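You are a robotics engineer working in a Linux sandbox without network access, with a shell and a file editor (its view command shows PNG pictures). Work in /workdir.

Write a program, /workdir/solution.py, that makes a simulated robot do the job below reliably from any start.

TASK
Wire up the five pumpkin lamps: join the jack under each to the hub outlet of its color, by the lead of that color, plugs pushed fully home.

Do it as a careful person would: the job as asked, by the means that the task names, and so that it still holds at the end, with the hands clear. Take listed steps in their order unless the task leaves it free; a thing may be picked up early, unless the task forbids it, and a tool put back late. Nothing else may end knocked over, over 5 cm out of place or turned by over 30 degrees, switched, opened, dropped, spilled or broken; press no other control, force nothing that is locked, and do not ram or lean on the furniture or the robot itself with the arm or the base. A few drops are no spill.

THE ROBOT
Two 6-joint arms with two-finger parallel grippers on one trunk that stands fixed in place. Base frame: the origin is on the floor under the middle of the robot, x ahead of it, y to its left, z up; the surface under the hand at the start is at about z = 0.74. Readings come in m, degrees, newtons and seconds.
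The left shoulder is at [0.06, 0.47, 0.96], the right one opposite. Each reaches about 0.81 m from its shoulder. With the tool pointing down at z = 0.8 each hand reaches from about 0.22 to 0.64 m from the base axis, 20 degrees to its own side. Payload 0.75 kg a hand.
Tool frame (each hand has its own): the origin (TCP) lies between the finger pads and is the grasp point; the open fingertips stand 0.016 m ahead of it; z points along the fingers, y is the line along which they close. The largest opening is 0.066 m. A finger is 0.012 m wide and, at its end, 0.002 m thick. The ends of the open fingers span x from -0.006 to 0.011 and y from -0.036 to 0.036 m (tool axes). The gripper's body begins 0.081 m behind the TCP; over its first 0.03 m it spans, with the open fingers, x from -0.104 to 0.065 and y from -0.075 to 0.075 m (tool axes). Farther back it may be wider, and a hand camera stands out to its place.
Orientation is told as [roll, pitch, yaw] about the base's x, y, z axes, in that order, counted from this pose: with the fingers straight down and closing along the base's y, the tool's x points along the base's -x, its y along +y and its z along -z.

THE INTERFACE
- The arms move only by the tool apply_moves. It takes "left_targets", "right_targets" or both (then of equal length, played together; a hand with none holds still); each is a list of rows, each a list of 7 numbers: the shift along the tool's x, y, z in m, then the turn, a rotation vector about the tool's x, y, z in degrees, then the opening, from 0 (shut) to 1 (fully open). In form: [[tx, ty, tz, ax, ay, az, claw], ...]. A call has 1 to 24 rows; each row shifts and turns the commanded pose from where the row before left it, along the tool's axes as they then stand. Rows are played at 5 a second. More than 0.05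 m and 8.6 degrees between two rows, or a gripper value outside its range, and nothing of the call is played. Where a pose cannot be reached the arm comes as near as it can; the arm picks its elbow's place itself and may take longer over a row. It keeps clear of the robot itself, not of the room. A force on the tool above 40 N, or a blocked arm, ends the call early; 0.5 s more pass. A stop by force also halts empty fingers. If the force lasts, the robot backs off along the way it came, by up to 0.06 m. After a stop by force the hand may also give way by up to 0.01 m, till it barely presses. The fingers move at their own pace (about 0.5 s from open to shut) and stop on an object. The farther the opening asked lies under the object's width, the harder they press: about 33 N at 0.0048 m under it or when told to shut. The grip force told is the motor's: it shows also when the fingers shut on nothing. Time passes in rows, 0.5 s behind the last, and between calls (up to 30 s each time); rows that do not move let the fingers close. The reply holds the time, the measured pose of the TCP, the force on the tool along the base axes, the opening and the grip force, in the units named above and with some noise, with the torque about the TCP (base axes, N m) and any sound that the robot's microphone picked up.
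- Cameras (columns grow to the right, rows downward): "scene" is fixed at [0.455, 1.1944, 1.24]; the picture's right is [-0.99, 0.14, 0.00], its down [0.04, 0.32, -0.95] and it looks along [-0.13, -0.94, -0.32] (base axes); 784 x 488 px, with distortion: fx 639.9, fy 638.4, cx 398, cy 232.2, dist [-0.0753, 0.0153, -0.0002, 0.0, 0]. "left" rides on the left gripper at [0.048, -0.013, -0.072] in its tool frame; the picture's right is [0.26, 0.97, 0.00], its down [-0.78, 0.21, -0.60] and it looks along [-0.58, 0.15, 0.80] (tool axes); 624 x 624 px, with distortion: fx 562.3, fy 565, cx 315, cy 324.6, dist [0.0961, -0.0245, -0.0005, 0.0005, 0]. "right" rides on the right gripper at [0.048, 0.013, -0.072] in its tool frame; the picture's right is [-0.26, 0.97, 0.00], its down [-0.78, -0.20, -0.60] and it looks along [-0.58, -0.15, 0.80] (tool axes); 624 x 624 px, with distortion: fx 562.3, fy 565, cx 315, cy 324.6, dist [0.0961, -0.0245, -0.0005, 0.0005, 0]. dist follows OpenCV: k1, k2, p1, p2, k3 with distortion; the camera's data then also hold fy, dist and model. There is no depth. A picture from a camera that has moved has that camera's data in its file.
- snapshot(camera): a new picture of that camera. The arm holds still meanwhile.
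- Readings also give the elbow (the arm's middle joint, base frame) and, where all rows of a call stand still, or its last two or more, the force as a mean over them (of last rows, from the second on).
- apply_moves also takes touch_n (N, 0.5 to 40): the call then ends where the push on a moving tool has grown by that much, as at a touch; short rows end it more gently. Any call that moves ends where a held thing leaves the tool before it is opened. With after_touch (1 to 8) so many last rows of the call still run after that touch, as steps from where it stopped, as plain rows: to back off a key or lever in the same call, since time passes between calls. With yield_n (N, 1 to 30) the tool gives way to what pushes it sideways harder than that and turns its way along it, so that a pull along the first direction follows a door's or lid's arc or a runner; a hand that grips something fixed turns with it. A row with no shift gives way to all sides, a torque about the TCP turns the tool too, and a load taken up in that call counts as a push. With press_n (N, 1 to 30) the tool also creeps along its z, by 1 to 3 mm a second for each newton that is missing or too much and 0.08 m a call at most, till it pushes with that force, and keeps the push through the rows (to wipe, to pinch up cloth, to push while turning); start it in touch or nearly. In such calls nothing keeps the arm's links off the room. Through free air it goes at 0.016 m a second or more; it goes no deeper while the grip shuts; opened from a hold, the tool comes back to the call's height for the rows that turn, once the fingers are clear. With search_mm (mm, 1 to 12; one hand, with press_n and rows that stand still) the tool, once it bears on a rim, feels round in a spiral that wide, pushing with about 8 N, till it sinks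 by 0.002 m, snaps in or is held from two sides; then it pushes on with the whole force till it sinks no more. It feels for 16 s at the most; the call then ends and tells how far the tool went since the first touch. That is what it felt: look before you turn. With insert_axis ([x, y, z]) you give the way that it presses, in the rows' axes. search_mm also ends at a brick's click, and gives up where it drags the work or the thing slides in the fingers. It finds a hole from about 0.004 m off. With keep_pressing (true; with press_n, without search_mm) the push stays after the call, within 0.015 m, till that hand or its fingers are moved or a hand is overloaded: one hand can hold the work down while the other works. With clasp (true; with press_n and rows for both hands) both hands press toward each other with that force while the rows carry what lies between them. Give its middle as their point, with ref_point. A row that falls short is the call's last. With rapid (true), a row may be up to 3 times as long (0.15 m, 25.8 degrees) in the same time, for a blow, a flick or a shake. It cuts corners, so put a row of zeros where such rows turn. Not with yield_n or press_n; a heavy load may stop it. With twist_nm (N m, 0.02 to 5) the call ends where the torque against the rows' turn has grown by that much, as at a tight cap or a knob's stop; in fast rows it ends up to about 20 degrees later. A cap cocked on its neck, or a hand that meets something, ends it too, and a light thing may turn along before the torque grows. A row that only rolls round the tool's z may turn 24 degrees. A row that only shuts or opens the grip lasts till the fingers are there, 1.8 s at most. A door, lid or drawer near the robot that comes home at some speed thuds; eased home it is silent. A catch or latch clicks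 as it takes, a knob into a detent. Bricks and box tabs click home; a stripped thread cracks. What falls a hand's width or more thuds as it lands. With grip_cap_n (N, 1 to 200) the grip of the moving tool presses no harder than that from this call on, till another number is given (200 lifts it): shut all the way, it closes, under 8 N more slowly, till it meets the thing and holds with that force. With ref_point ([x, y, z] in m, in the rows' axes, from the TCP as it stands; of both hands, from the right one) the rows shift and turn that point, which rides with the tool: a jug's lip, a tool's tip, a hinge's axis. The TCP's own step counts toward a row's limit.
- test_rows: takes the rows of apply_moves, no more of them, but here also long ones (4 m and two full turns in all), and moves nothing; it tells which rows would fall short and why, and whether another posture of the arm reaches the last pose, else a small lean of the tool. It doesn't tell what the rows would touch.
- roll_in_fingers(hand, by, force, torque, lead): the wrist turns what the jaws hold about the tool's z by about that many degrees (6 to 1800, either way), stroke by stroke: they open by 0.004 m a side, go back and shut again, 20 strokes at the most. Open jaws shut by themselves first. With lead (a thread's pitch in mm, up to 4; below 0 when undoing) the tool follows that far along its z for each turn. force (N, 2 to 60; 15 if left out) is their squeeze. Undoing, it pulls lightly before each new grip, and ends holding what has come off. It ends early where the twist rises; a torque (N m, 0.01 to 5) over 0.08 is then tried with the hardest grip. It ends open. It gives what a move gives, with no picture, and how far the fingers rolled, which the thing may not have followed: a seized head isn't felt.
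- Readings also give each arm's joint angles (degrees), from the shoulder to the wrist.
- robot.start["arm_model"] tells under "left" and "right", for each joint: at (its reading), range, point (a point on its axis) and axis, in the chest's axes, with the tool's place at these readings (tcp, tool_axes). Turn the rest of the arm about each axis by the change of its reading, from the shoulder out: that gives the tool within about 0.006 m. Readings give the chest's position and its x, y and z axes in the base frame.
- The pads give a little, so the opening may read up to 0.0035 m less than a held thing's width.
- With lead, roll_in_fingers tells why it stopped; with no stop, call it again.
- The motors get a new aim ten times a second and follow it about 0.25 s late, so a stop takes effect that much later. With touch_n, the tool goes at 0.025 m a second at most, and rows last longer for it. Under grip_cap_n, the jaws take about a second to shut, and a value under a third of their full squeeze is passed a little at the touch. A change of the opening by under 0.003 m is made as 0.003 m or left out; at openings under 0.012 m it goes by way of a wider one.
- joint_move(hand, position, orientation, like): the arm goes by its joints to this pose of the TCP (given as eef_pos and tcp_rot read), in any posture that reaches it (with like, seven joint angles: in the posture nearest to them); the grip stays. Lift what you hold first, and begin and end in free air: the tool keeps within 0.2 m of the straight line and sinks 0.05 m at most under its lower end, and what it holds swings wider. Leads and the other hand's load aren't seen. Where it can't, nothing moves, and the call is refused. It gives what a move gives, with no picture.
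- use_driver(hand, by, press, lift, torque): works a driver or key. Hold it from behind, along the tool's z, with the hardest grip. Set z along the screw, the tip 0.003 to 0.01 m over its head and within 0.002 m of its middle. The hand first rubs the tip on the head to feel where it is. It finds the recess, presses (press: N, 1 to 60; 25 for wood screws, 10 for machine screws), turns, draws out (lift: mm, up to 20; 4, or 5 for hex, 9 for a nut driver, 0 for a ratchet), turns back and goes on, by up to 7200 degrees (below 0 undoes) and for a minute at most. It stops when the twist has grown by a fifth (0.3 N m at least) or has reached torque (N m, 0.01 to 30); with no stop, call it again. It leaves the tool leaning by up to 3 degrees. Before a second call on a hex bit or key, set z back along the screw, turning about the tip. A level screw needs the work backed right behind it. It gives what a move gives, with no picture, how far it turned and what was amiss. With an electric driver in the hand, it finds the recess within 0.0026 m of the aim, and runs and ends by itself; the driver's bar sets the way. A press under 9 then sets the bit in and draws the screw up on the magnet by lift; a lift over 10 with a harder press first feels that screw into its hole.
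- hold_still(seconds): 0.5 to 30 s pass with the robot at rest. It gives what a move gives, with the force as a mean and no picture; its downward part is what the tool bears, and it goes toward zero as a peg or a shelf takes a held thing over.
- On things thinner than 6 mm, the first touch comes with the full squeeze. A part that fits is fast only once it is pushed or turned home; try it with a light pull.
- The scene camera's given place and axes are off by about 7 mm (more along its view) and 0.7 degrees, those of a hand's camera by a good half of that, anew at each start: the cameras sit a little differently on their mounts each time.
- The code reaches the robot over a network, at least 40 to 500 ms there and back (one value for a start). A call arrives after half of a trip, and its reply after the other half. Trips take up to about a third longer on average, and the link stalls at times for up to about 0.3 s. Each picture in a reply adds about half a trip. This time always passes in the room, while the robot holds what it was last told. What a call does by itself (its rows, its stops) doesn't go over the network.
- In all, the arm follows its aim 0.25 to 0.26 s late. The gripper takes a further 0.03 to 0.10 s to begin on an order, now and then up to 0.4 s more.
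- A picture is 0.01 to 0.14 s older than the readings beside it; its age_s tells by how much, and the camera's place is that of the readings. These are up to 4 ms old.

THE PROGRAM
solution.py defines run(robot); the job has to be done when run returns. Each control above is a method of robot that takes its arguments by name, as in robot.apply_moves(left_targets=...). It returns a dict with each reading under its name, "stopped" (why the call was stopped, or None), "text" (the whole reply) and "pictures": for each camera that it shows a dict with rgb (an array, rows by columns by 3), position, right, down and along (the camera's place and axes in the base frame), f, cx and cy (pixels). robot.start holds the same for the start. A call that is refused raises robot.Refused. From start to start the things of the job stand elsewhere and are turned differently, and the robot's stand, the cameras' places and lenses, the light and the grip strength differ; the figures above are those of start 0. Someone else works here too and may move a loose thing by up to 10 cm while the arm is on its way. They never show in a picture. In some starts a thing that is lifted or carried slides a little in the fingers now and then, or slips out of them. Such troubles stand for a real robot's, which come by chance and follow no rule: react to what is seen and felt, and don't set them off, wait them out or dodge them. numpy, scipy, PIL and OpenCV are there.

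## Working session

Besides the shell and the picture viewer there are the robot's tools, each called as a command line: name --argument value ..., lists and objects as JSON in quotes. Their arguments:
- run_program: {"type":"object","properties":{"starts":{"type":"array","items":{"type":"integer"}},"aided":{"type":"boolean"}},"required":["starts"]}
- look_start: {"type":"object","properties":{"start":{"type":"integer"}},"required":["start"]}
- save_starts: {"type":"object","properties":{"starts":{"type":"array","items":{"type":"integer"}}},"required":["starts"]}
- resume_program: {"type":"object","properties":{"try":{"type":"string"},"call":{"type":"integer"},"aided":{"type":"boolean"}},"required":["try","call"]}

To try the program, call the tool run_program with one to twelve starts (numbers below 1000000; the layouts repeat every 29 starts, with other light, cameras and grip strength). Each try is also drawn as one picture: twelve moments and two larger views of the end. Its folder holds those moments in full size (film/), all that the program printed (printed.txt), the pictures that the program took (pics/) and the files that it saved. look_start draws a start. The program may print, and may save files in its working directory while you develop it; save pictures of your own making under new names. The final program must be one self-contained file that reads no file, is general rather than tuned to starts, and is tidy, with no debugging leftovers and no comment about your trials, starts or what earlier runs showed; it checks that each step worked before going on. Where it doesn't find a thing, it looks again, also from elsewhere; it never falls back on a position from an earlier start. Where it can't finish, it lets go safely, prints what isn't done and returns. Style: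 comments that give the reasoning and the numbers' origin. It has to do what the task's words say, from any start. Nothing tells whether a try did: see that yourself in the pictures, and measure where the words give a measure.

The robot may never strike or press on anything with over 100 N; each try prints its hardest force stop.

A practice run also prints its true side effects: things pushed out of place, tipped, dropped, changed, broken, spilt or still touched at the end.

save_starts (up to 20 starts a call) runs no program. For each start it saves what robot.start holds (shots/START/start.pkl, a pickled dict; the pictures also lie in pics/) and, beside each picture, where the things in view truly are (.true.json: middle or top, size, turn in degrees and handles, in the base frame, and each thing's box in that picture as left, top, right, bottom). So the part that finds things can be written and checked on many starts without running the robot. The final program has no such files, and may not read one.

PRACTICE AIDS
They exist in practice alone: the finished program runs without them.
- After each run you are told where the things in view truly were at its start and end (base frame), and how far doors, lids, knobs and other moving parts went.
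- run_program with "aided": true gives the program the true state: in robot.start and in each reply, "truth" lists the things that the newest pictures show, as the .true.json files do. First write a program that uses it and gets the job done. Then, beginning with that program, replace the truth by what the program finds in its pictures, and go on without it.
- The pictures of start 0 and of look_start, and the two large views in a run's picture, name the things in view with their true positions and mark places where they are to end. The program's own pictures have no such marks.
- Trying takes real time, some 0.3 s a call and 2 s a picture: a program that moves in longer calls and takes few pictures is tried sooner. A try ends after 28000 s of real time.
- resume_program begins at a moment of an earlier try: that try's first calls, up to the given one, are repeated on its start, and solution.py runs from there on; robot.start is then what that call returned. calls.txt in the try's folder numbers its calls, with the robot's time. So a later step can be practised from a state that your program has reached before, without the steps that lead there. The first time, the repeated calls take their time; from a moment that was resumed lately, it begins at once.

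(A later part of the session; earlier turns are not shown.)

```bash
cd /workdir; cat > grid.py <<'E'
import sys,glob,cv2,numpy as np,os
def grid(files,out,cols=3,size=624):
    ims=[]
    for f in files:
        im=cv2.imread(f); h,w=im.shape[:2]; s=size/max(h,w)
        im=cv2.resize(im,(int(round(w*s)),int(round(h*s))),interpolation=cv2.INTER_AREA if s<1 else cv2.INTER_CUBIC)
        im=np.pad(im,((0,size-im.shape[0]),(0,size-im.shape[1]),(0,0)))
        cv2.putText(im,os.path.basename(f)[:-4],(5,18),0,0.55,(0,0,255),2); ims.append(im)
    while len(ims)%cols: ims.append(np.zeros_like(ims[0]))
    cv2.imwrite(out,np.vstack([np.hstack(ims[i:i+cols]) for i in range(0,len(ims),cols)]))
if __name__=='__main__':
    grid(sys.argv[4:],sys.argv[1],int(sys.argv[2]),int(sys.argv[3]))
E
python3 grid.py viz/g.png 3 624 $(ls runs/004_start1/pics/*.png | grep -v 000_)
```

```text
(no output)
```

View /workdir/viz/g.png

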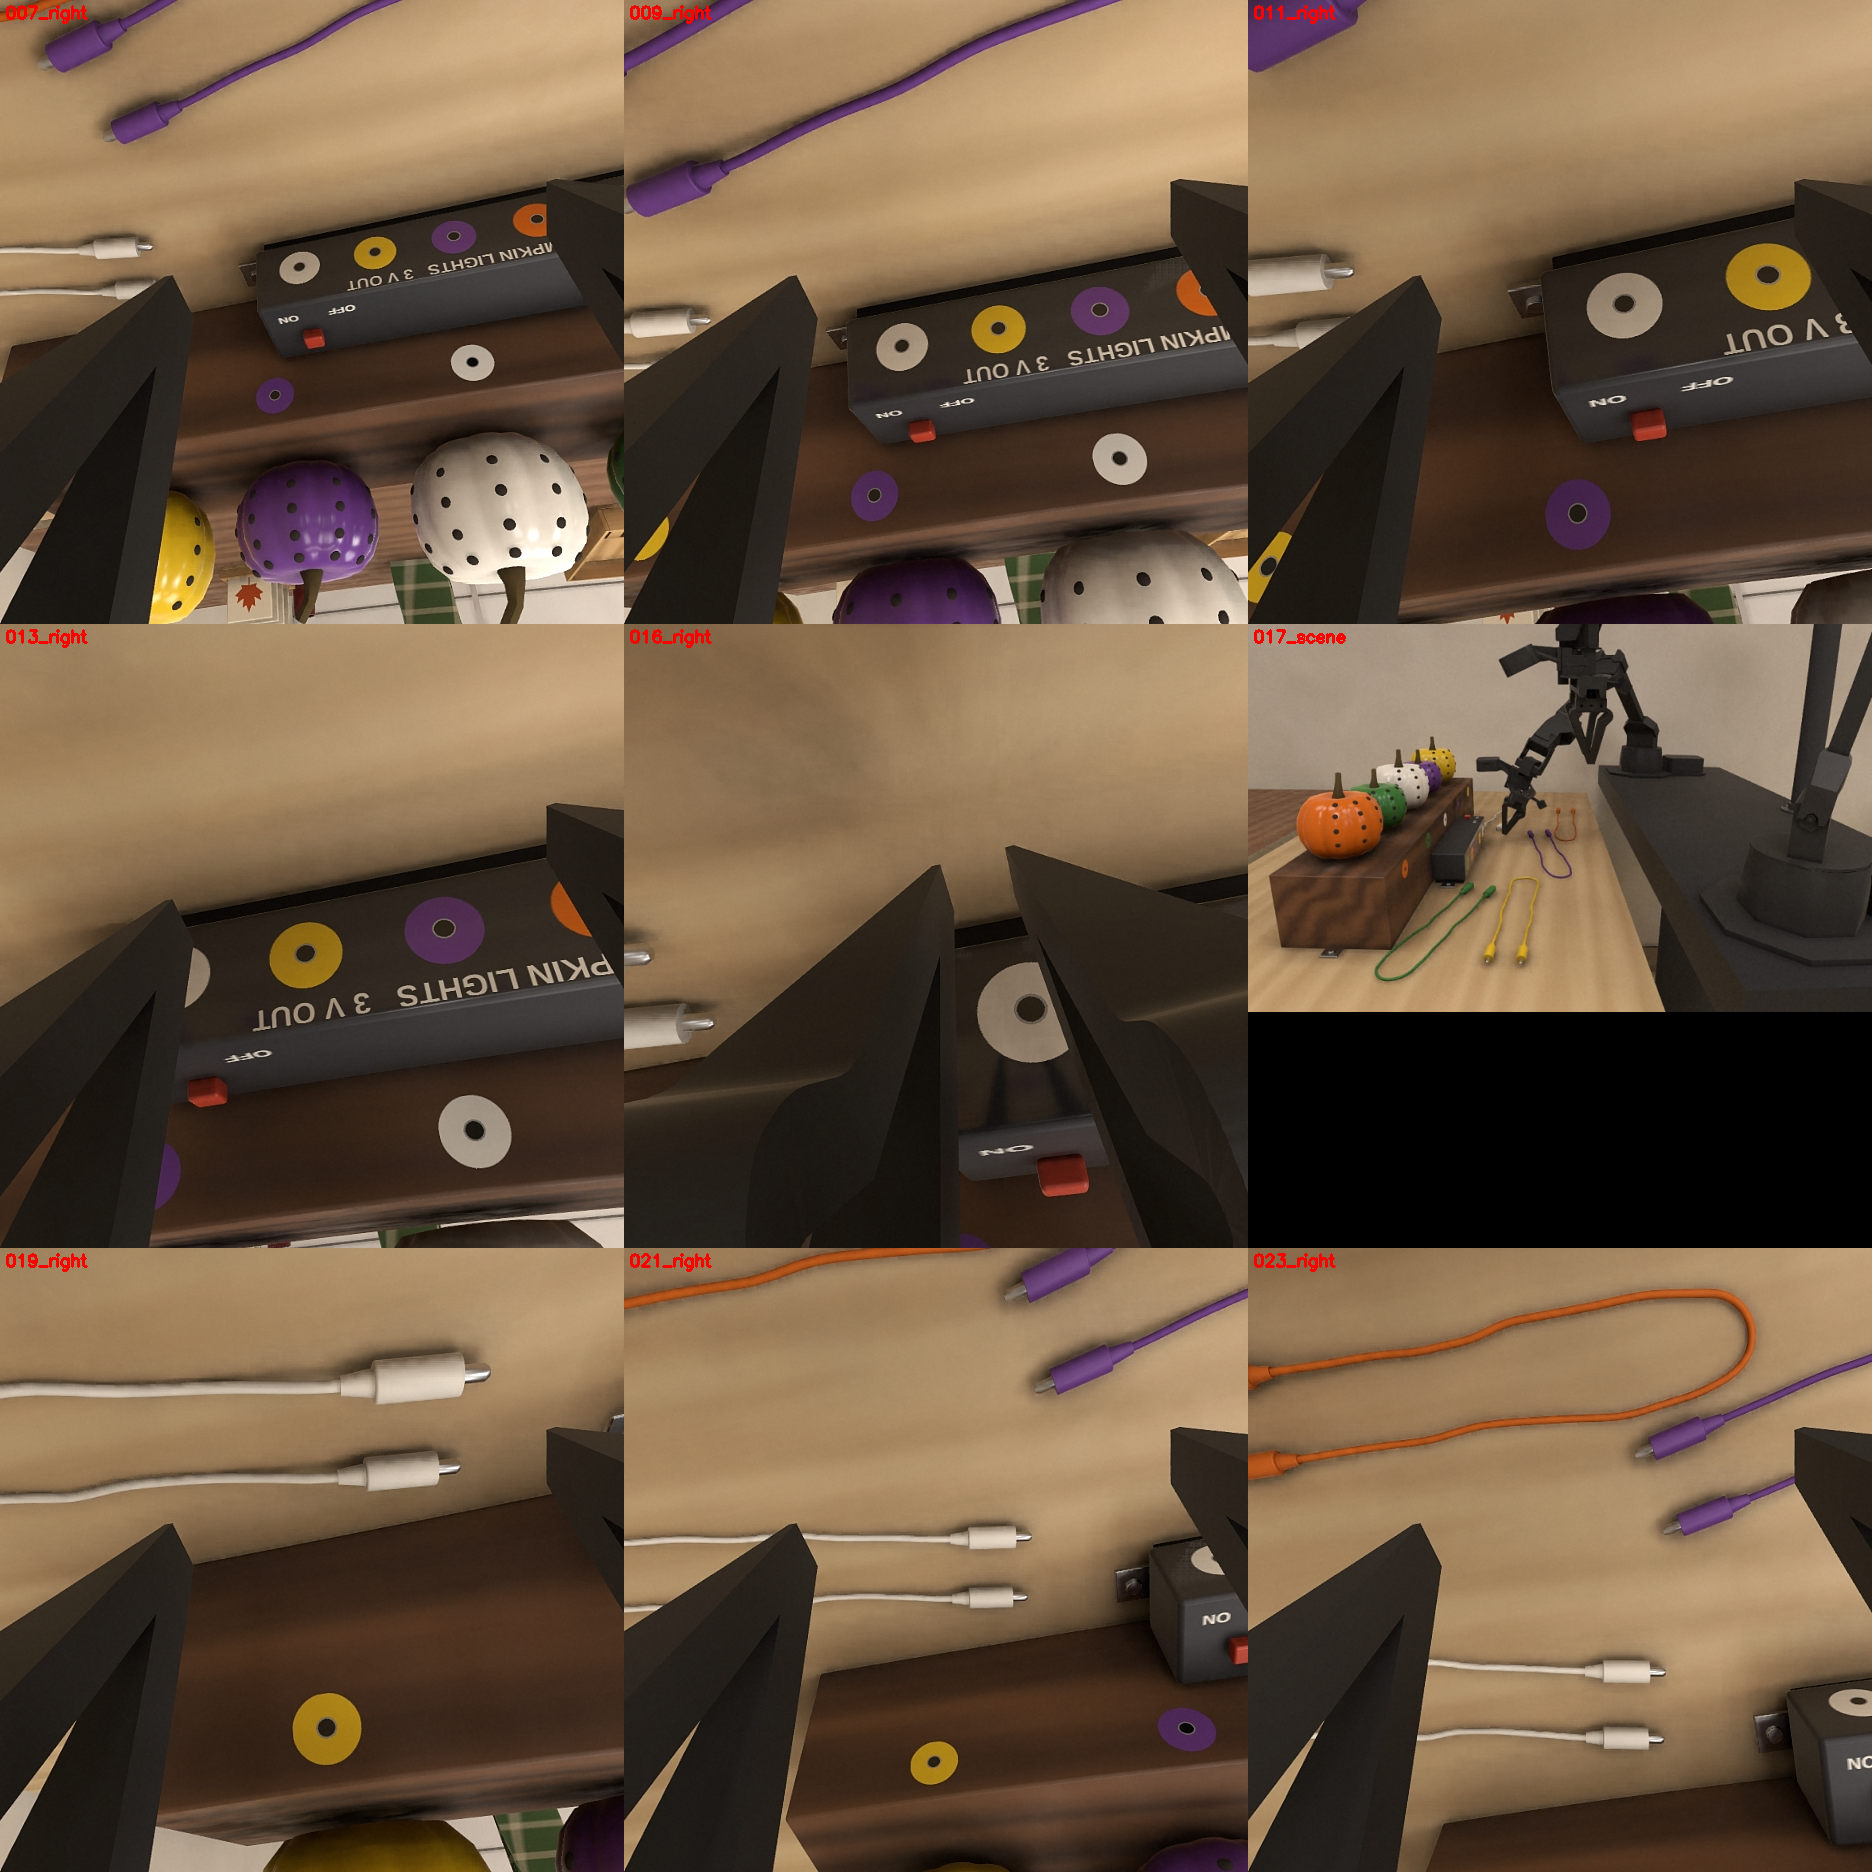

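```bash
cd /workdir; mkdir -p dev; cat > dev/kin.py <<'E'
import numpy as np, cv2
from scipy.spatial.transform import Rotation as Rot
R0=np.diag([-1.,1,-1])
def rpy(r): return Rot.from_euler('xyz',r,degrees=True).as_matrix()@R0
def rv(v): return cv2.Rodrigues(np.asarray(v,float))[0]
def logR(R): return Rot.from_matrix(R).as_rotvec()
def T(p,R):
    M=np.eye(4);M[:3,:3]=R;M[:3,3]=p;return M
J6=[0,1,3,4,5,6]
class Kin:
    def __init__(s,start,h):
        m=start['arm_model'][h]; c=np.array(start['chest position'])
        s.q0=np.radians(m['at'])[J6]; s.lim=np.radians(m['range'])[J6]
        s.pt=np.array(m['point'])[J6]+c; s.ax=np.array(m['axis'])[J6]; s.ax/=np.linalg.norm(s.ax,axis=1)[:,None]
        u,_,vt=np.linalg.svd(np.array(m['tool_axes']).T)
        s.M=T(np.array(m['tcp'])+c,u@vt)
    def fk(s,q,jac=False):
        M=np.eye(4); P=[];A=[]
        for i in range(6):
            P.append(M[:3,:3]@s.pt[i]+M[:3,3]);A.append(M[:3,:3]@s.ax[i])
            R=rv(s.ax[i]*(q[i]-s.q0[i])); M=M@T(s.pt[i]-R@s.pt[i],R)
        M=M@s.M
        if not jac: return M
        P=np.array(P);A=np.array(A)
        return M,np.vstack([np.cross(A,M[:3,3]-P).T,A.T]),P,A
    def ik(s,M,q):
        q=np.array(q,float)
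        for it in range(40):
            F,J,_,_=s.fk(q,True); e=np.r_[M[:3,3]-F[:3,3],logR(M[:3,:3]@F[:3,:3].T)]
            if np.abs(e).max()<1e-6: break
            d=np.linalg.solve(J.T@J+1e-7*np.eye(6),J.T@e); q+=d*min(1,0.4/np.abs(d).max())
        return q,np.abs(e).max()
E
python3 - <<'E'
import sys; sys.path.insert(0,'dev')
from kin import *; import pickle
np.set_printoptions(precision=4,suppress=True,linewidth=200)
for st in (0,1,5):
  s=pickle.load(open(f'shots/{st}/start.pkl','rb'))
  for h in('left','right'):
    k=Kin(s,h); M,J,P,A=k.fk(np.zeros(6),True); print(h); print(M[:3]); print(P.T); print(A.T)
E
```

```text
left
[[ 1.      0.0008 -0.0007  0.1194]
 [-0.0008  1.      0.      0.4701]
 [ 0.0007 -0.      1.      1.7598]]
[[0.0599 0.0599 0.1195 0.1195 0.1195 0.1195]
 [0.4701 0.4701 0.4701 0.4701 0.4701 0.4701]
 [0.912  0.96   1.26   1.46   1.56   1.6648]]
[[ 0.     -0.0001 -0.0001 -0.     -0.     -0.0001]
 [ 0.      1.      1.     -0.      1.     -0.    ]
 [-1.      0.     -0.     -1.     -0.0001 -1.    ]]
right
[[ 1.     -0.0007 -0.0009  0.1193]
 [ 0.0007  1.      0.0001 -0.4699]
 [ 0.0009 -0.0001  1.      1.7597]]
[[ 0.0599  0.0599  0.1194  0.1194  0.1194  0.1193]
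 [-0.4699 -0.4699 -0.4699 -0.4699 -0.4699 -0.4699]
 [ 0.9119  0.96    1.26    1.46    1.56    1.6647]]
[[ 0.      0.      0.     -0.0001  0.0001 -0.0001]
 [ 0.      1.      1.     -0.      1.      0.0001]
 [ 1.      0.     -0.      1.      0.      1.    ]]
left
[[ 1.      0.0008 -0.0007  0.1196]
 [-0.0008  1.     -0.0001  0.47  ]
 [ 0.0007  0.0001  1.      1.76  ]]
[[0.06   0.06   0.1196 0.1196 0.1196 0.1196]
 [0.47   0.47   0.4699 0.47   0.47   0.47  ]
 [0.9123 0.9603 1.2603 1.4602 1.5603 1.665 ]]
[[ 0.     -0.     -0.     -0.     -0.     -0.0001]
 [ 0.      1.      1.     -0.      1.      0.0001]
 [-1.      0.      0.     -1.      0.     -1.    ]]
right
[[ 1.     -0.0009 -0.0007  0.1195]
 [ 0.0009  1.     -0.0001 -0.47  ]
 [ 0.0007  0.0001  1.      1.76  ]]
[[ 0.06    0.06    0.1196  0.1195  0.1195  0.1195]
 [-0.47   -0.47   -0.47   -0.4699 -0.4699 -0.47  ]
 [ 0.9122  0.9603  1.2603  1.4603  1.5603  1.6651]]
[[ 0.      0.0001  0.0001  0.0001 -0.      0.0001]
 [ 0.      1.      1.      0.0001  1.     -0.    ]
 [ 1.      0.      0.      1.     -0.      1.    ]]
left
[[ 1.      0.0007 -0.0006  0.1196]
 [-0.0007  1.     -0.      0.4702]
 [ 0.0006  0.      1.      1.7597]]
[[0.06   0.06   0.1196 0.1196 0.1196 0.1196]
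 [0.4702 0.4702 0.4702 0.4702 0.4702 0.4702]
 [0.912  0.96   1.26   1.46   1.56   1.6648]]
[[ 0.     -0.     -0.     -0.0001 -0.     -0.0001]
 [ 0.      1.      1.      0.      1.     -0.    ]
 [-1.      0.      0.     -1.     -0.     -1.    ]]
right
[[ 1.     -0.0007 -0.0008  0.1194]
 [ 0.0007  1.      0.0001 -0.4698]
 [ 0.0008 -0.0001  1.      1.7598]]
[[ 0.06    0.06    0.1196  0.1195  0.1195  0.1195]
 [-0.4698 -0.4698 -0.4698 -0.4698 -0.4697 -0.4698]
 [ 0.9119  0.96    1.26    1.4599  1.56    1.6647]]
[[ 0.      0.0001  0.0001 -0.0001  0.0001 -0.    ]
 [ 0.      1.      1.      0.0001  1.      0.0001]
 [ 1.      0.      0.      1.     -0.0001  1.    ]]
```

```bash
cd /workdir; cat >> dev/kin.py <<'E'

LIM=np.radians([[-175,175],[-104,70],[2,178],[-175,175],[-105,126],[-175,175]])
def Rz(a): c,s=np.cos(a),np.sin(a); return np.array([[c,-s,0],[s,c,0],[0,0,1.]])
def Ry(a): c,s=np.cos(a),np.sin(a); return np.array([[c,0,s],[0,1.,0],[-s,0,c]])
def Rx(a): c,s=np.cos(a),np.sin(a); return np.array([[1.,0,0],[0,c,-s],[0,s,c]])
SH={'left':np.array([0.06,0.47,0.96]),'right':np.array([0.06,-0.47,0.96])}
SG={'left':-1,'right':1}
UA=np.array([0.0595,0,0.3]);FA=0.3;WT=0.1998
def fk(h,q,jac=False):
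    s=SG[h]; R1=Rz(s*q[0]);R2=R1@Ry(q[1]);e=SH[h]+R2@UA;R3=R2@Ry(q[2]);w=e+R3[:,2]*FA
    R4=R3@Rz(s*q[3]);R5=R4@Ry(q[4]);R6=R5@Rz(s*q[5]);p=w+R6[:,2]*WT
    if not jac: return T(p,R6)
    P=np.array([SH[h],SH[h],e,w,w,w]);A=np.array([[0,0,s],R1[:,1],R1[:,1],s*R3[:,2],R4[:,1],s*R5[:,2]])
    return T(p,R6),np.vstack([np.cross(A,p-P).T,A.T]),P,A
def ik(h,M):
    s=SG[h];R=M[:3,:3];w=M[:3,3]-R[:,2]*WT-SH[h];r=np.hypot(w[0],w[1]);d=np.linalg.norm(w)
    a=np.linalg.norm(UA);off=np.arctan2(UA[0],UA[2]);c=(d*d-a*a-FA*FA)/(2*a*FA)
    if abs(c)>1:return None
    b=np.arccos(c);q0=s*np.arctan2(w[1],w[0]);q2=b+off;q1=np.arctan2(r,w[2])-np.arctan2(FA*np.sin(b),a+FA*np.cos(b))-off
    W=(Rz(s*q0)@Ry(q1+q2)).T@R
    q4=np.arccos(np.clip(W[2,2],-1,1));q3=s*np.arctan2(W[1,2],W[0,2]);q5=s*np.arctan2(W[2,1],-W[2,0])
    return np.array([q0,q1,q2,q3,q4,q5])
def rows_to(A,B,claw,step=0.04,ang=8):
    p0,Ra,p1,Rb=A[:3,3],A[:3,:3],B[:3,3],B[:3,:3]
    v=logR(Ra.T@Rb)
    n=int(max(1,np.ceil(np.linalg.norm(p1-p0)/step),np.ceil(np.degrees(np.linalg.norm(v))/ang)))
    return [[*map(float,(Ra@rv(v*i/n)).T@(p1-p0)/n),*map(float,np.degrees(v)/n),claw] for i in range(n)]
class Rig:
    def __init__(s,robot):
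        s.r=robot;st=robot.start;s.log=[];s.o=st
        s.cmd={h:T(st[h+'_eef_pos'],rpy(st[h+'_tcp_rot'])) for h in('left','right')}
        s.claw={'left':1.,'right':1.}
    def go(s,h,M,claw=None,step=0.04,extra=0,**kw):
        if claw is not None:s.claw[h]=claw
        rows=rows_to(s.cmd[h],M,s.claw[h],step)+[[0]*6+[s.claw[h]]]*extra
        while rows:
            o=s.r.apply_moves(**{h+'_targets':rows[:24]},**kw);rows=rows[24:]
        s.cmd[h]=M.copy();s.o=o;s.log.append(dict(kind='go',h=h,cmd=M.copy(),o=o));return o
    def snap(s,h):
        o=s.r.snapshot(camera=h);s.log.append(dict(kind='snap',h=h,o=s.o,pic=o['pictures'][h],truth=o.get('truth'),cmd=s.cmd.get(h)));return o
    def save(s):
        import pickle;pickle.dump(s.log,open('log.pkl','wb'))
E
cat > solution.py <<'E'
import sys; sys.path.insert(0,'/workdir/dev')
from kin import *
def run(robot):
    g=Rig(robot); rng=np.random.default_rng(0)
    for h in('right','left'):
        o='left' if h=='right' else 'right'; s=SG[h]
        g.go(o,T([0.25,0.35*s,1.05],rpy([0,0,0])))
        g.go(h,T([0.3,-0.2*s,0.9],rpy([0,0,0])))
        for c in (1,0.75,0.5,0.35,0.18,0.0):
            g.go(h,g.cmd[h],c); print(g.o[h+'_width']); g.snap(h)
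        g.go(h,g.cmd[h],1)
        n=0
        while n<24:
            yaw=rng.uniform(-50,50); tilt=rng.uniform(0,35); lean=rng.uniform(-15,15)
            R=Rz(np.radians(yaw))@Rx(np.radians(lean))@rpy([0,-tilt,0])
            tgt=np.array([0.52,rng.uniform(-0.2,0.25),0.78]); d=rng.uniform(0.12,0.25)
            p=tgt-R@np.array([-0.58,-0.15*s,0.8])*d
            M=T(p,R);q=ik(h,M)
            if q is None or q[2]<np.radians(35) or q[1]>np.radians(65) or p[0]>0.42 or p[2]<0.8 or abs(q[5])>2.8: continue
            n+=1
            g.go(h,M,extra=1); g.snap(h)
        M=T([0.4,-0.1*s,0.8],rpy([0,-25,0])); g.go(h,M)
        for ax in range(3):
            for d in [2]*5+[-2]*10+[5]*2+[-10,10,-5]:
                M=M.copy(); M[ax,3]+=d*1e-3; g.go(h,M)
        g.go(h,T([0.3,-0.2*s,0.95],rpy([0,0,0])))
    g.save()
E
```

```text
(no output)
```

run_program --starts '[1,2]'

```text
start 1: the program ran to its end; ended at 225 s after 250 calls; force stops 0; side effects: none; picture: runs/005_start1/film.png
truly, at the start (base frame, m): orange lead middle [0.301, -0.183, 0.742]; orange lead plug middle [0.275, -0.325, 0.746], turned 176.0 degrees; orange lead plug middle [0.317, -0.327, 0.746], turned 174.0 degrees; green lead middle [0.506, 0.347, 0.742]; green lead plug middle [0.442, 0.217, 0.746], turned -5.0 degrees; green lead plug middle [0.482, 0.204, 0.746], turned 156.0 degrees; white lead middle [0.461, -0.303, 0.742]; white lead plug middle [0.466, -0.159, 0.746], turned 11.0 degrees; white lead plug middle [0.507, -0.166, 0.746], turned 164.0 degrees; purple lead middle [0.338, 0.033, 0.742]; purple lead plug middle [0.345, -0.111, 0.746], turned -172.0 degrees; purple lead plug middle [0.386, -0.103, 0.746], turned -173.0 degrees; yellow lead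 middle [0.39, 0.261, 0.742]; yellow lead plug middle [0.377, 0.405, 0.746], turned 173.0 degrees; yellow lead plug middle [0.419, 0.403, 0.746], turned 173.0 degrees; battery hub switch middle [0.523, -0.046, 0.802], slid to 0.012 (shut 0.0, open 0.012)
truly, at the end (base frame, m): orange lead middle [0.301, -0.183, 0.742]; orange lead plug middle [0.275, -0.325, 0.746], turned 176.0 degrees; orange lead plug middle [0.317, -0.327, 0.746], turned 174.0 degrees; green lead middle [0.506, 0.347, 0.742]; green lead plug middle [0.442, 0.217, 0.746], turned -5.0 degrees; green lead plug middle [0.482, 0.204, 0.746], turned 156.0 degrees; white lead middle [0.461, -0.303, 0.742]; white lead plug middle [0.466, -0.159, 0.746], turned 11.0 degrees; white lead plug middle [0.507, -0.166, 0.746], turned 164.0 degrees; purple lead middle [0.338, 0.033, 0.742]; purple lead plug middle [0.345, -0.111, 0.746], turned -172.0 degrees; purple lead plug middle [0.386, -0.103, 0.746], turned -173.0 degrees; yellow lead middle [0.39, 0.261, 0.742]; yellow lead plug middle [0.377, 0.405, 0.746], turned 173.0 degrees; yellow lead plug middle [0.419, 0.403, 0.746], turned 173.0 degrees; battery hub switch middle [0.523, -0.046, 0.802], slid to 0.012 (shut 0.0, open 0.012)
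truly, parts that move: battery hub switch slides from 0 (shut) to 12 (open) mm: 12 at the start, 12 to 12 on the way, 12 at the end
0.066
0.05
0.033
0.023
0.012
0.0
0.066
0.05
0.033
0.023
0.012
0.0

start 2: the program ran to its end; ended at 267 s after 250 calls; force stops 0; side effects: none; picture: runs/005_start2/film.png
truly, at the start (base frame, m): orange lead middle [0.26, -0.221, 0.742]; orange lead plug middle [0.246, -0.365, 0.746], turned -180.0 degrees; orange lead plug middle [0.288, -0.363, 0.746], turned 179.0 degrees; green lead middle [0.385, 0.382, 0.742]; green lead plug middle [0.437, 0.247, 0.746], turned 43.0 degrees; green lead plug middle [0.473, 0.267, 0.746], turned -157.0 degrees; white lead middle [0.488, -0.397, 0.742]; white lead plug middle [0.478, -0.252, 0.746], turned 17.0 degrees; white lead plug middle [0.52, -0.256, 0.746], turned 170.0 degrees; purple lead middle [0.373, -0.056, 0.742]; purple lead plug middle [0.443, -0.182, 0.746], turned -147.0 degrees; purple lead plug middle [0.476, -0.156, 0.746], turned -146.0 degrees; yellow lead middle [0.297, 0.287, 0.742]; yellow lead plug middle [0.258, 0.427, 0.746], turned -177.0 degrees; yellow lead plug middle [0.3, 0.432, 0.746], turned -177.0 degrees; battery hub switch middle [0.523, -0.096, 0.802], slid to 0.012 (shut 0.0, open 0.012)
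truly, at the end (base frame, m): orange lead middle [0.26, -0.221, 0.742]; orange lead plug middle [0.246, -0.365, 0.746], turned -180.0 degrees; orange lead plug middle [0.288, -0.363, 0.746], turned 179.0 degrees; green lead middle [0.385, 0.382, 0.742]; green lead plug middle [0.437, 0.247, 0.746], turned 43.0 degrees; green lead plug middle [0.473, 0.267, 0.746], turned -157.0 degrees; white lead middle [0.488, -0.397, 0.742]; white lead plug middle [0.478, -0.252, 0.746], turned 17.0 degrees; white lead plug middle [0.52, -0.256, 0.746], turned 170.0 degrees; purple lead middle [0.373, -0.056, 0.742]; purple lead plug middle [0.443, -0.182, 0.746], turned -147.0 degrees; purple lead plug middle [0.476, -0.156, 0.746], turned -146.0 degrees; yellow lead middle [0.297, 0.287, 0.742]; yellow lead plug middle [0.258, 0.427, 0.746], turned -177.0 degrees; yellow lead plug middle [0.3, 0.432, 0.746], turned -177.0 degrees; battery hub switch middle [0.523, -0.096, 0.802], slid to 0.012 (shut 0.0, open 0.012)
truly, parts that move: battery hub switch slides from 0 (shut) to 12 (open) mm: 12 at the start, 12 to 12 on the way, 12 at the end
0.066
0.05
0.033
0.023
0.0121
0.0
0.066
0.05
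0.033
0.023
0.0121
0.0
```

```bash
cd /workdir; cat > dev/a1.py <<'E'
import sys; sys.path.insert(0,'dev')
from kin import *; import pickle
np.set_printoptions(precision=2,suppress=True,linewidth=200)
L=pickle.load(open(sys.argv[1]+'/log.pkl','rb'))
prev={}
for e in L:
    if e['kind']!='go':continue
    h=e['h'];o=e['o']
    if h!='right':continue
    M=T(o[h+'_eef_pos'],rpy(o[h+'_tcp_rot']));q=ik(h,M);qc=ik(h,e['cmd']);qr=np.array(o[h+'_joint angles'])[J6]
    dq=np.degrees(qc-prev.get(h,qc));prev[h]=qc
    print(np.round(dq,1),'err',np.degrees(q-qc),'mm',np.round(1e3*(M[:3,3]-e['cmd'][:3,3]),1),o[h+'_contact_force'],round(np.abs(np.degrees(q)-qr).max(),2))
E
python3 dev/a1.py runs/005_start1 | sed -n '6,100p'
```

```text
[0. 0. 0. 0. 0. 0.] err [ 0.55  0.26  0.14  0.24 -0.49  0.53] mm [-2.8  3.2 -2.3] [3.6, 4.8, -1.2] 0.1
[0. 0. 0. 0. 0. 0.] err [ 0.52  0.22  0.2   0.24 -0.5   0.5 ] mm [-2.8  2.9 -2.3] [3.0, 3.8, -1.5] 0.07
[0. 0. 0. 0. 0. 0.] err [ 0.51  0.21  0.2   0.35 -0.14  0.43] mm [-3.8  2.1 -2.2] [1.9, 0.2, -0.2] 0.05
[  6.2   9.4 -17.  -17.6  10.3  -2.4] err [-0.2  -0.76  0.84  0.26 -0.08  0.36] mm [-1.8 -3.6  1.3] [-3.3, -3.9, -1.4] 0.07
[ -2.1   0.6   2.8  20.9 -28.1 -35.6] err [ 0.23 -0.46 -0.22 -0.17  0.22  0.41] mm [-0.8  1.6  5. ] [-0.2, 0.8, 2.7] 0.09
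[-25.7  -4.1  -4.8   7.7  32.1 -18.4] err [-0.29  0.18  0.69  0.63  0.02 -0.21] mm [-2.8 -1.5 -4.3] [-3.0, -2.1, -1.9] 0.1
[ 27.5  20.6 -21.5 -18.1  -9.9  57.8] err [ 0.13 -0.65  0.93  0.41 -0.17 -0.4 ] mm [-4.  -1.1  0.8] [-3.7, -6.9, -0.6] 0.13
[-21.3 -28.6  34.4  12.1  -3.6 -57.9] err [ 0.37  0.84 -0.31  0.35 -0.29  0.17] mm [-0.   4.3 -4. ] [4.7, 4.0, -0.7] 0.09
[  6.4  -5.2  24.1   7.  -38.5  16.7] err [-0.59  0.35 -0.67  1.11  0.7  -1.52] mm [ 2.9 -0.2  0.6] [4.8, 2.6, -1.3] 0.15
[ 34.8  42.1 -57.6 -51.4  25.3  40.9] err [-0.02 -0.16  0.4  -0.38  0.11  0.71] mm [ 0.6 -2.1 -0.2] [-1.1, -7.0, 1.0] 0.14
[-30.5 -39.4  44.8  38.8  -8.2  -7.7] err [-0.34  1.2  -0.84  0.46 -0.22 -0.77] mm [ 4.4  2.3 -3.5] [3.4, 4.1, -1.6] 0.1
[ -7.6   8.9 -22.5   6.4  30.1 -19. ] err [-0.09 -0.41  0.66  0.43 -0.42 -0.25] mm [-1.8 -0.5 -0.2] [-5.1, -3.2, -2.5] 0.05
[ 25.5  37.7 -34.9 -38.    9.3  71. ] err [-0.12 -0.5   0.31  0.31 -0.05 -0.4 ] mm [-0.1 -0.6  2.7] [-3.5, -7.4, 0.9] 0.04
[ -1.4  -5.4   0.1  20.7 -22.  -36. ] err [ 0.33  1.49  0.17 -0.24  0.42  0.28] mm [ -4.5  -2.6 -17.1] [-0.4, 0.8, -3.1] 0.22
[-10.8 -29.2  50.1  -1.7 -23.5  -2.1] err [ 0.41  0.59 -0.02  0.2   0.09  0.43] mm [-3.3  1.7 -4.7] [2.4, 5.1, -1.4] 0.12
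[ -6.9  15.6 -45.6  22.8  49.6 -55. ] err [ 0.14 -0.8   1.26  0.22 -0.49 -0.03] mm [-3.8 -0.8  0.5] [-6.9, -5.1, -1.3] 0.07
[ 30.2  11.7   7.4 -46.4  -9.4  99.1] err [ 0.03 -0.21  0.21 -0.18  0.09 -0.1 ] mm [ 0.  -0.8  1.2] [-1.9, -7.3, 1.0] 0.09
[ -8.9  10.7 -31.6  34.7 -14.  -63.6] err [ 0.21  0.39 -0.89 -0.22  0.83  0.21] mm [-1.5  0.8  0.2] [-5.2, -10.8, -0.6] 0.17
[ -1.9 -13.9  18.3 -16.6  23.1  59. ] err [ 0.21  1.77 -1.16  0.19  0.66 -0.41] mm [ -1.6   2.3 -10.7] [3.6, 5.5, -2.0] 0.09
[ -9.8  -5.9   8.6  13.9 -10.3 -23.5] err [ 0.06  1.43 -0.71 -0.21  0.21  0.36] mm [ 1.   1.1 -9.5] [3.6, 3.2, -0.8] 0.06
[ 23.1  14.   -3.  -33.8  -3.6   3.9] err [-0.16 -0.25  0.42  0.19  0.05 -0.32] mm [ 0.5 -2.3 -0.1] [-2.2, -7.6, 0.8] 0.06
[-28.  -39.4  39.6  24.   -3.2 -64.7] err [-0.13  0.54  0.22  0.06 -0.67  0.33] mm [ 0.9  0.3 -4.8] [3.4, 4.1, -0.7] 0.09
[ 10.9  26.1 -45.   15.   10.   39.8] err [-0.   -0.39  0.76 -0.23 -0.32 -0.21] mm [-0.2 -1.9 -0.5] [-4.9, -6.9, -0.7] 0.17
[-10.1 -35.   69.1 -10.5 -47.7  -2.8] err [-0.07  0.02 -0.21  0.47  0.38 -0.44] mm [-0.1  0.1  0.4] [2.9, 4.7, -0.9] 0.17
[ -8.7  21.  -31.5  18.6  23.4 -42.4] err [ 0.15 -0.44  1.    0.3  -0.66 -0.07] mm [-3.5 -0.5 -1.3] [-5.2, -3.1, -0.9] 0.08
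[ 35.2  29.2 -40.8 -40.7  14.8  52.4] err [-0.   -0.36  0.61 -0.22  0.13 -0.18] mm [ 0.1 -2.4  0.6] [-2.2, -9.5, 1.4] 0.08
[ -7.2  -4.    3.8  17.1 -17.3 -32.3] err [ 0.22  1.35  0.11 -0.73  0.54  0.76] mm [ -1.7  -3.6 -15.9] [0.1, 1.0, -2.7] 0.07
[-11.9 -11.   36.4 -17.8  -8.9  53.2] err [ 0.46  0.91 -0.38 -0.11  0.33  0.14] mm [-3.   1.4 -6.1] [3.3, 4.7, -3.3] 0.15
[-0.2  0.2 -0.3  0.1  0.  -0.3] err [ 0.54  0.69  0.03 -0.22  0.15  0.46] mm [-4.4  0.8 -6. ] [1.9, 4.1, -2.6] 0.06
[-0.2  0.2 -0.3  0.1  0.  -0.3] err [ 0.59  0.53  0.35 -0.53  0.16  0.88] mm [-5.  -0.4 -5.9] [0.2, 0.0, -2.0] 0.22
[-0.2  0.2 -0.3  0.1  0.  -0.3] err [ 0.48  0.34  0.69 -0.45 -0.04  0.68] mm [-5.3 -1.7 -5.9] [-0.9, -2.1, -1.9] 0.14
[-0.2  0.2 -0.3  0.1  0.1 -0.3] err [ 0.48  0.21  0.52 -0.37  0.09  0.7 ] mm [-4.7 -0.8 -4. ] [-2.1, -2.7, -0.8] 0.09
[-0.2  0.2 -0.3  0.1  0.1 -0.3] err [ 0.39  0.02  0.39 -0.26  0.1   0.42] mm [-3.6 -0.2 -1.9] [-2.7, -3.0, 0.1] 0.11
[ 0.2 -0.2  0.3 -0.1 -0.1  0.3] err [ 0.2   0.21 -0.02 -0.1   0.25  0.14] mm [-1.5 -0.1 -1.7] [-1.7, -1.8, -0.9] 0.15
[ 0.2 -0.2  0.3 -0.1 -0.1  0.3] err [-0.04  0.33 -0.27  0.04  0.16 -0.22] mm [ 0.5 -0.1 -1.7] [1.0, 0.3, -0.1] 0.06
[ 0.2 -0.2  0.3 -0.1 -0.   0.3] err [-0.19  0.49 -0.37 -0.18  0.21  0.01] mm [ 2.  -1.1 -2.4] [3.8, 4.3, -1.7] 0.15
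[ 0.2 -0.2  0.3 -0.1 -0.   0.3] err [-0.17  0.66 -0.61 -0.13  0.28 -0.04] mm [ 2.4 -0.3 -2.7] [3.3, 3.6, -1.7] 0.24
[ 0.2 -0.2  0.3 -0.1 -0.   0.3] err [-0.17  0.82 -0.6  -0.11  0.21 -0.09] mm [ 2.1 -0.5 -4.2] [3.3, 4.3, -1.4] 0.04
[ 0.2 -0.2  0.3 -0.1 -0.   0.3] err [-0.19  0.93 -0.34 -0.22  0.01  0.11] mm [ 1.4 -1.6 -6.2] [3.2, 4.5, -2.7] 0.13
[ 0.2 -0.2  0.3 -0.1 -0.   0.3] err [-0.27  1.07 -0.42 -0.3   0.12  0.12] mm [ 2.1 -2.4 -7. ] [4.0, 5.2, -2.9] 0.13
[ 0.2 -0.2  0.3 -0.1 -0.   0.3] err [-0.31  1.1  -0.34 -0.35 -0.02  0.08] mm [ 2.2 -2.6 -7.5] [4.2, 5.1, -2.9] 0.1
[ 0.2 -0.2  0.3 -0.1 -0.   0.3] err [-0.31  0.99 -0.25 -0.31 -0.1   0.04] mm [ 2.  -2.5 -7. ] [3.7, 5.3, -2.8] 0.12
[ 0.2 -0.2  0.3 -0.1 -0.   0.3] err [-0.18  0.95 -0.27 -0.28 -0.    0.11] mm [ 1.2 -1.9 -6.6] [3.9, 5.7, -2.3] 0.14
[-0.5  0.4 -0.8  0.3  0.1 -0.9] err [ 0.33  0.55  0.21 -0.09  0.19  0.27] mm [-3.7 -1.2 -5.7] [-1.9, -1.3, -2.2] 0.15
[-0.5  0.4 -0.8  0.3  0.1 -0.9] err [0.28 0.1  0.34 0.05 0.1  0.37] mm [-3.4 -0.7 -2.6] [-2.1, -2.2, -2.2] 0.19
[ 1.1 -0.8  1.6 -0.6 -0.2  1.7] err [-0.18  0.81 -0.35  0.2   0.1  -0.16] mm [ 0.7 -1.3 -5.5] [3.9, 5.4, -2.4] 0.17
[-1.1  0.8 -1.6  0.6  0.2 -1.7] err [ 0.41 -0.03  0.64 -0.06 -0.04  0.54] mm [-4.8 -0.9 -2.8] [-2.3, -2.8, -0.7] 0.13
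[ 0.5 -0.4  0.8 -0.3 -0.1  0.9] err [-0.1   0.39 -0.22  0.3   0.09  0.01] mm [ 0.2 -0.5 -2.6] [2.5, 2.2, -1.7] 0.08
[ 0.1  0.2 -0.5  0.1  0.2 -0. ] err [-0.17  0.14  0.24  0.13  0.04  0.07] mm [-0.3 -2.7 -2.5] [0.1, -1.4, -0.5] 0.09
[ 0.1  0.2 -0.5  0.1  0.3 -0. ] err [-0.15 -0.08  0.65  0.   -0.09  0.06] mm [-1.2 -3.9 -2.4] [-1.4, -2.6, -0.2] 0.1
[ 0.1  0.2 -0.5  0.1  0.3 -0. ] err [-0.16 -0.28  0.62  0.01  0.02  0.06] mm [-0.8 -3.7 -0.6] [-1.6, -4.1, 0.1] 0.07
[ 0.1  0.2 -0.5  0.1  0.3 -0.1] err [-0.18 -0.54  0.63 -0.04 -0.13  0.18] mm [-0.1 -2.8  1.7] [-2.5, -4.8, 0.8] 0.05
[ 0.1  0.2 -0.5  0.1  0.3 -0.1] err [-0.13 -0.54  0.68 -0.23 -0.16  0.37] mm [-0.2 -2.7  1.7] [-2.9, -4.4, 1.6] 0.2
[-0.1 -0.2  0.5 -0.1 -0.3  0.1] err [-0.01 -0.29  0.01  0.06  0.09  0.21] mm [0.3 0.3 2.4] [-0.3, -0.7, 2.1] 0.09
[-0.1 -0.2  0.5 -0.1 -0.3  0.1] err [ 0.13 -0.07 -0.25  0.11  0.04  0.2 ] mm [-0.1  2.2  1.7] [2.5, 2.6, -0.6] 0.12
[-0.1 -0.2  0.5 -0.1 -0.3  0. ] err [ 0.29  0.17 -0.17  0.12  0.14  0.18] mm [-1.9  1.8 -0.8] [2.6, 3.9, -1.2] 0.15
[-0.1 -0.2  0.5 -0.1 -0.3  0. ] err [ 0.39  0.36 -0.02  0.17 -0.    0.07] mm [-3.4  1.6 -3.2] [3.3, 5.8, -2.1] 0.15
[-0.1 -0.2  0.5 -0.1 -0.2  0. ] err [ 0.35  0.58 -0.05  0.16 -0.    0.01] mm [-3.3  1.  -4.9] [3.9, 5.1, -2.5] 0.12
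[-0.1 -0.2  0.5 -0.1 -0.2  0. ] err [ 0.38  0.78 -0.13  0.07 -0.03  0.06] mm [-3.3  1.2 -6.1] [4.2, 6.4, -3.3] 0.18
[-0.1 -0.2  0.5 -0.1 -0.2  0. ] err [ 0.39  0.88 -0.14  0.01 -0.1   0.15] mm [-3.3  1.3 -6.8] [3.6, 4.9, -2.6] 0.11
[-0.1 -0.2  0.5 -0.1 -0.2  0. ] err [ 0.35  0.9  -0.23  0.05 -0.06  0.06] mm [-2.9  1.4 -6.6] [2.7, 4.7, -2.7] 0.07
[-0.1 -0.2  0.5 -0.1 -0.2  0. ] err [ 0.27  0.89 -0.11 -0.02 -0.18  0.08] mm [-2.6  0.7 -7. ] [2.8, 5.3, -2.4] 0.14
[-0.1 -0.2  0.5 -0.1 -0.2  0. ] err [ 0.38  0.86 -0.15  0.01 -0.08  0.13] mm [-3.2  1.3 -6.6] [3.5, 4.8, -1.7] 0.13
[ 0.4  0.6 -1.1  0.3  0.6 -0.1] err [-0.09  0.19  0.85 -0.2  -0.41  0.06] mm [-2.3 -4.3 -5.4] [-1.6, -1.8, -2.1] 0.06
[ 0.4  0.6 -1.2  0.3  0.6 -0.1] err [-0.4  -0.4   0.91 -0.2  -0.36  0.25] mm [ 0.4 -5.2 -0.7] [-2.8, -4.4, 0.7] 0.04
[-0.7 -1.2  2.3 -0.7 -1.2  0.2] err [ 0.23  0.8  -0.19  0.1  -0.08  0.07] mm [-2.2  0.8 -6. ] [3.3, 5.7, -3.3] 0.07
[ 0.7  1.2 -2.3  0.7  1.2 -0.2] err [-0.53 -0.38  0.73 -0.05 -0.34  0.23] mm [ 1.6 -5.  -0.1] [-2.2, -3.1, 0.4] 0.06
[-0.4 -0.6  1.2 -0.3 -0.6  0.1] err [-0.07  0.22 -0.13  0.13 -0.15  0.15] mm [ 0.4  0.4 -1.3] [0.7, 3.7, 0.0] 0.05
[ 0.  -0.2 -0.   0.2  0.2 -0.2] err [-0.09  0.4   0.07 -0.14 -0.43  0.37] mm [ 0.2 -0.4 -3.5] [1.1, 3.3, -1.6] 0.12
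[ 0.  -0.2 -0.   0.2  0.2 -0.2] err [-0.04  0.66  0.05 -0.22 -0.35  0.65] mm [-0.3 -0.9 -5.6] [0.8, 1.1, -2.3] 0.17
[ 0.  -0.2 -0.   0.2  0.2 -0.2] err [-0.03  0.86  0.12 -0.18 -0.19  0.63] mm [-1.1 -2.2 -7.7] [1.5, 2.6, -3.3] 0.16
[ 0.  -0.2 -0.   0.2  0.2 -0.2] err [-0.06  0.96  0.13 -0.25 -0.29  0.69] mm [-0.9 -2.3 -8.5] [0.9, 2.2, -2.6] 0.15
[ 0.  -0.2 -0.   0.2  0.2 -0.2] err [-0.07  0.93  0.15 -0.09 -0.27  0.56] mm [-1.2 -2.4 -8.5] [1.6, 1.8, -3.6] 0.09
[ 0.   0.2  0.  -0.2 -0.2  0.2] err [-0.05  0.65  0.17  0.08 -0.04  0.36] mm [-1.4 -2.5 -6.4] [1.8, 2.5, -1.8] 0.12
[ 0.   0.2  0.  -0.2 -0.2  0.2] err [-0.05  0.39  0.08  0.22 -0.    0.04] mm [-1.  -1.5 -3.9] [1.6, 3.2, -1.9] 0.06
[ 0.   0.2  0.  -0.2 -0.2  0.2] err [-0.03  0.16  0.05 -0.01 -0.09  0.24] mm [-0.2 -0.5 -1.6] [2.3, 3.4, -1.1] 0.26
[ 0.   0.2  0.  -0.2 -0.2  0.2] err [-0.04 -0.06  0.02  0.08 -0.14 -0.02] mm [0.2 0.3 0.4] [0.9, 0.7, 0.4] 0.14
[ 0.   0.2  0.  -0.2 -0.2  0.2] err [-0.03 -0.32  0.04 -0.05 -0.08  0.18] mm [0.7 0.6 2.6] [0.1, -0.6, 2.0] 0.17
[ 0.   0.2  0.  -0.2 -0.2  0.2] err [-0.03 -0.53  0.02  0.11  0.11 -0.02] mm [0.7 0.6 4.3] [-1.0, -1.9, 2.2] 0.2
[ 0.   0.2  0.  -0.2 -0.2  0.2] err [-0.02 -0.42 -0.06  0.09  0.09  0.01] mm [0.8 0.9 3.8] [-1.5, -1.7, 1.3] 0.18
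[ 0.   0.2  0.  -0.2 -0.2  0.2] err [-0.   -0.52 -0.07  0.16  0.19 -0.07] mm [0.7 1.  4.6] [-1.6, -2.7, 2.0] 0.24
[ 0.   0.2  0.  -0.2 -0.2  0.2] err [-0.02 -0.47 -0.09  0.15  0.15 -0.06] mm [0.9 1.  4.3] [-0.4, -2.4, 2.0] 0.18
[ 0.   0.3  0.  -0.2 -0.2  0.2] err [-0.02 -0.54 -0.11  0.21  0.23 -0.14] mm [0.9 1.1 4.9] [-0.8, -1.9, 1.3] 0.14
[ 0.  -0.6 -0.   0.5  0.6 -0.6] err [-0.01  0.09 -0.12 -0.16  0.07  0.47] mm [ 0.6  0.1 -0.1] [-0.1, 0.2, -1.6] 0.15
[ 0.  -0.6 -0.1  0.5  0.6 -0.6] err [-0.05  0.69  0.02  0.01 -0.03  0.47] mm [-0.9 -1.9 -6. ] [-0.7, 0.1, -1.8] 0.06
[ 0.   1.2  0.1 -0.9 -1.1  1.2] err [-0.01 -0.6  -0.05  0.2   0.27 -0.02] mm [0.7 0.8 5.1] [-0.9, -1.7, 2.5] 0.26
[ 0.  -1.2 -0.1  0.9  1.1 -1.2] err [-0.02  0.67  0.   -0.09 -0.1   0.56] mm [-0.7 -1.4 -5.6] [1.6, 1.9, -3.1] 0.05
[ 0.   0.6  0.1 -0.5 -0.6  0.6] err [-0.    0.07 -0.1   0.28  0.28  0.04] mm [-0.4 -0.5 -0.4] [0.0, -0.4, -0.1] 0.12
[ -7.2 -30.2   9.3  33.8  30.6 -32. ] err [ 0.37  0.54 -0.09 -0.24 -0.65  0.65] mm [ 0.6  3.  -3. ] [3.8, 3.8, 0.3] 0.12
[-16.1 -29.5  10.2   0.   19.3 -16.1] err [-0.07 -0.2  -0.11  0.29 -0.34  0.22] mm [0.7 1.3 1.4] [2.0, 2.2, 1.3] 0.09
```

```bash
cd /workdir; python3 grid.py viz/g.png 3 624 $(ls runs/005_start1/pics/*.png | grep -v 000_ | head -6)
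```

```text
(no output)
```

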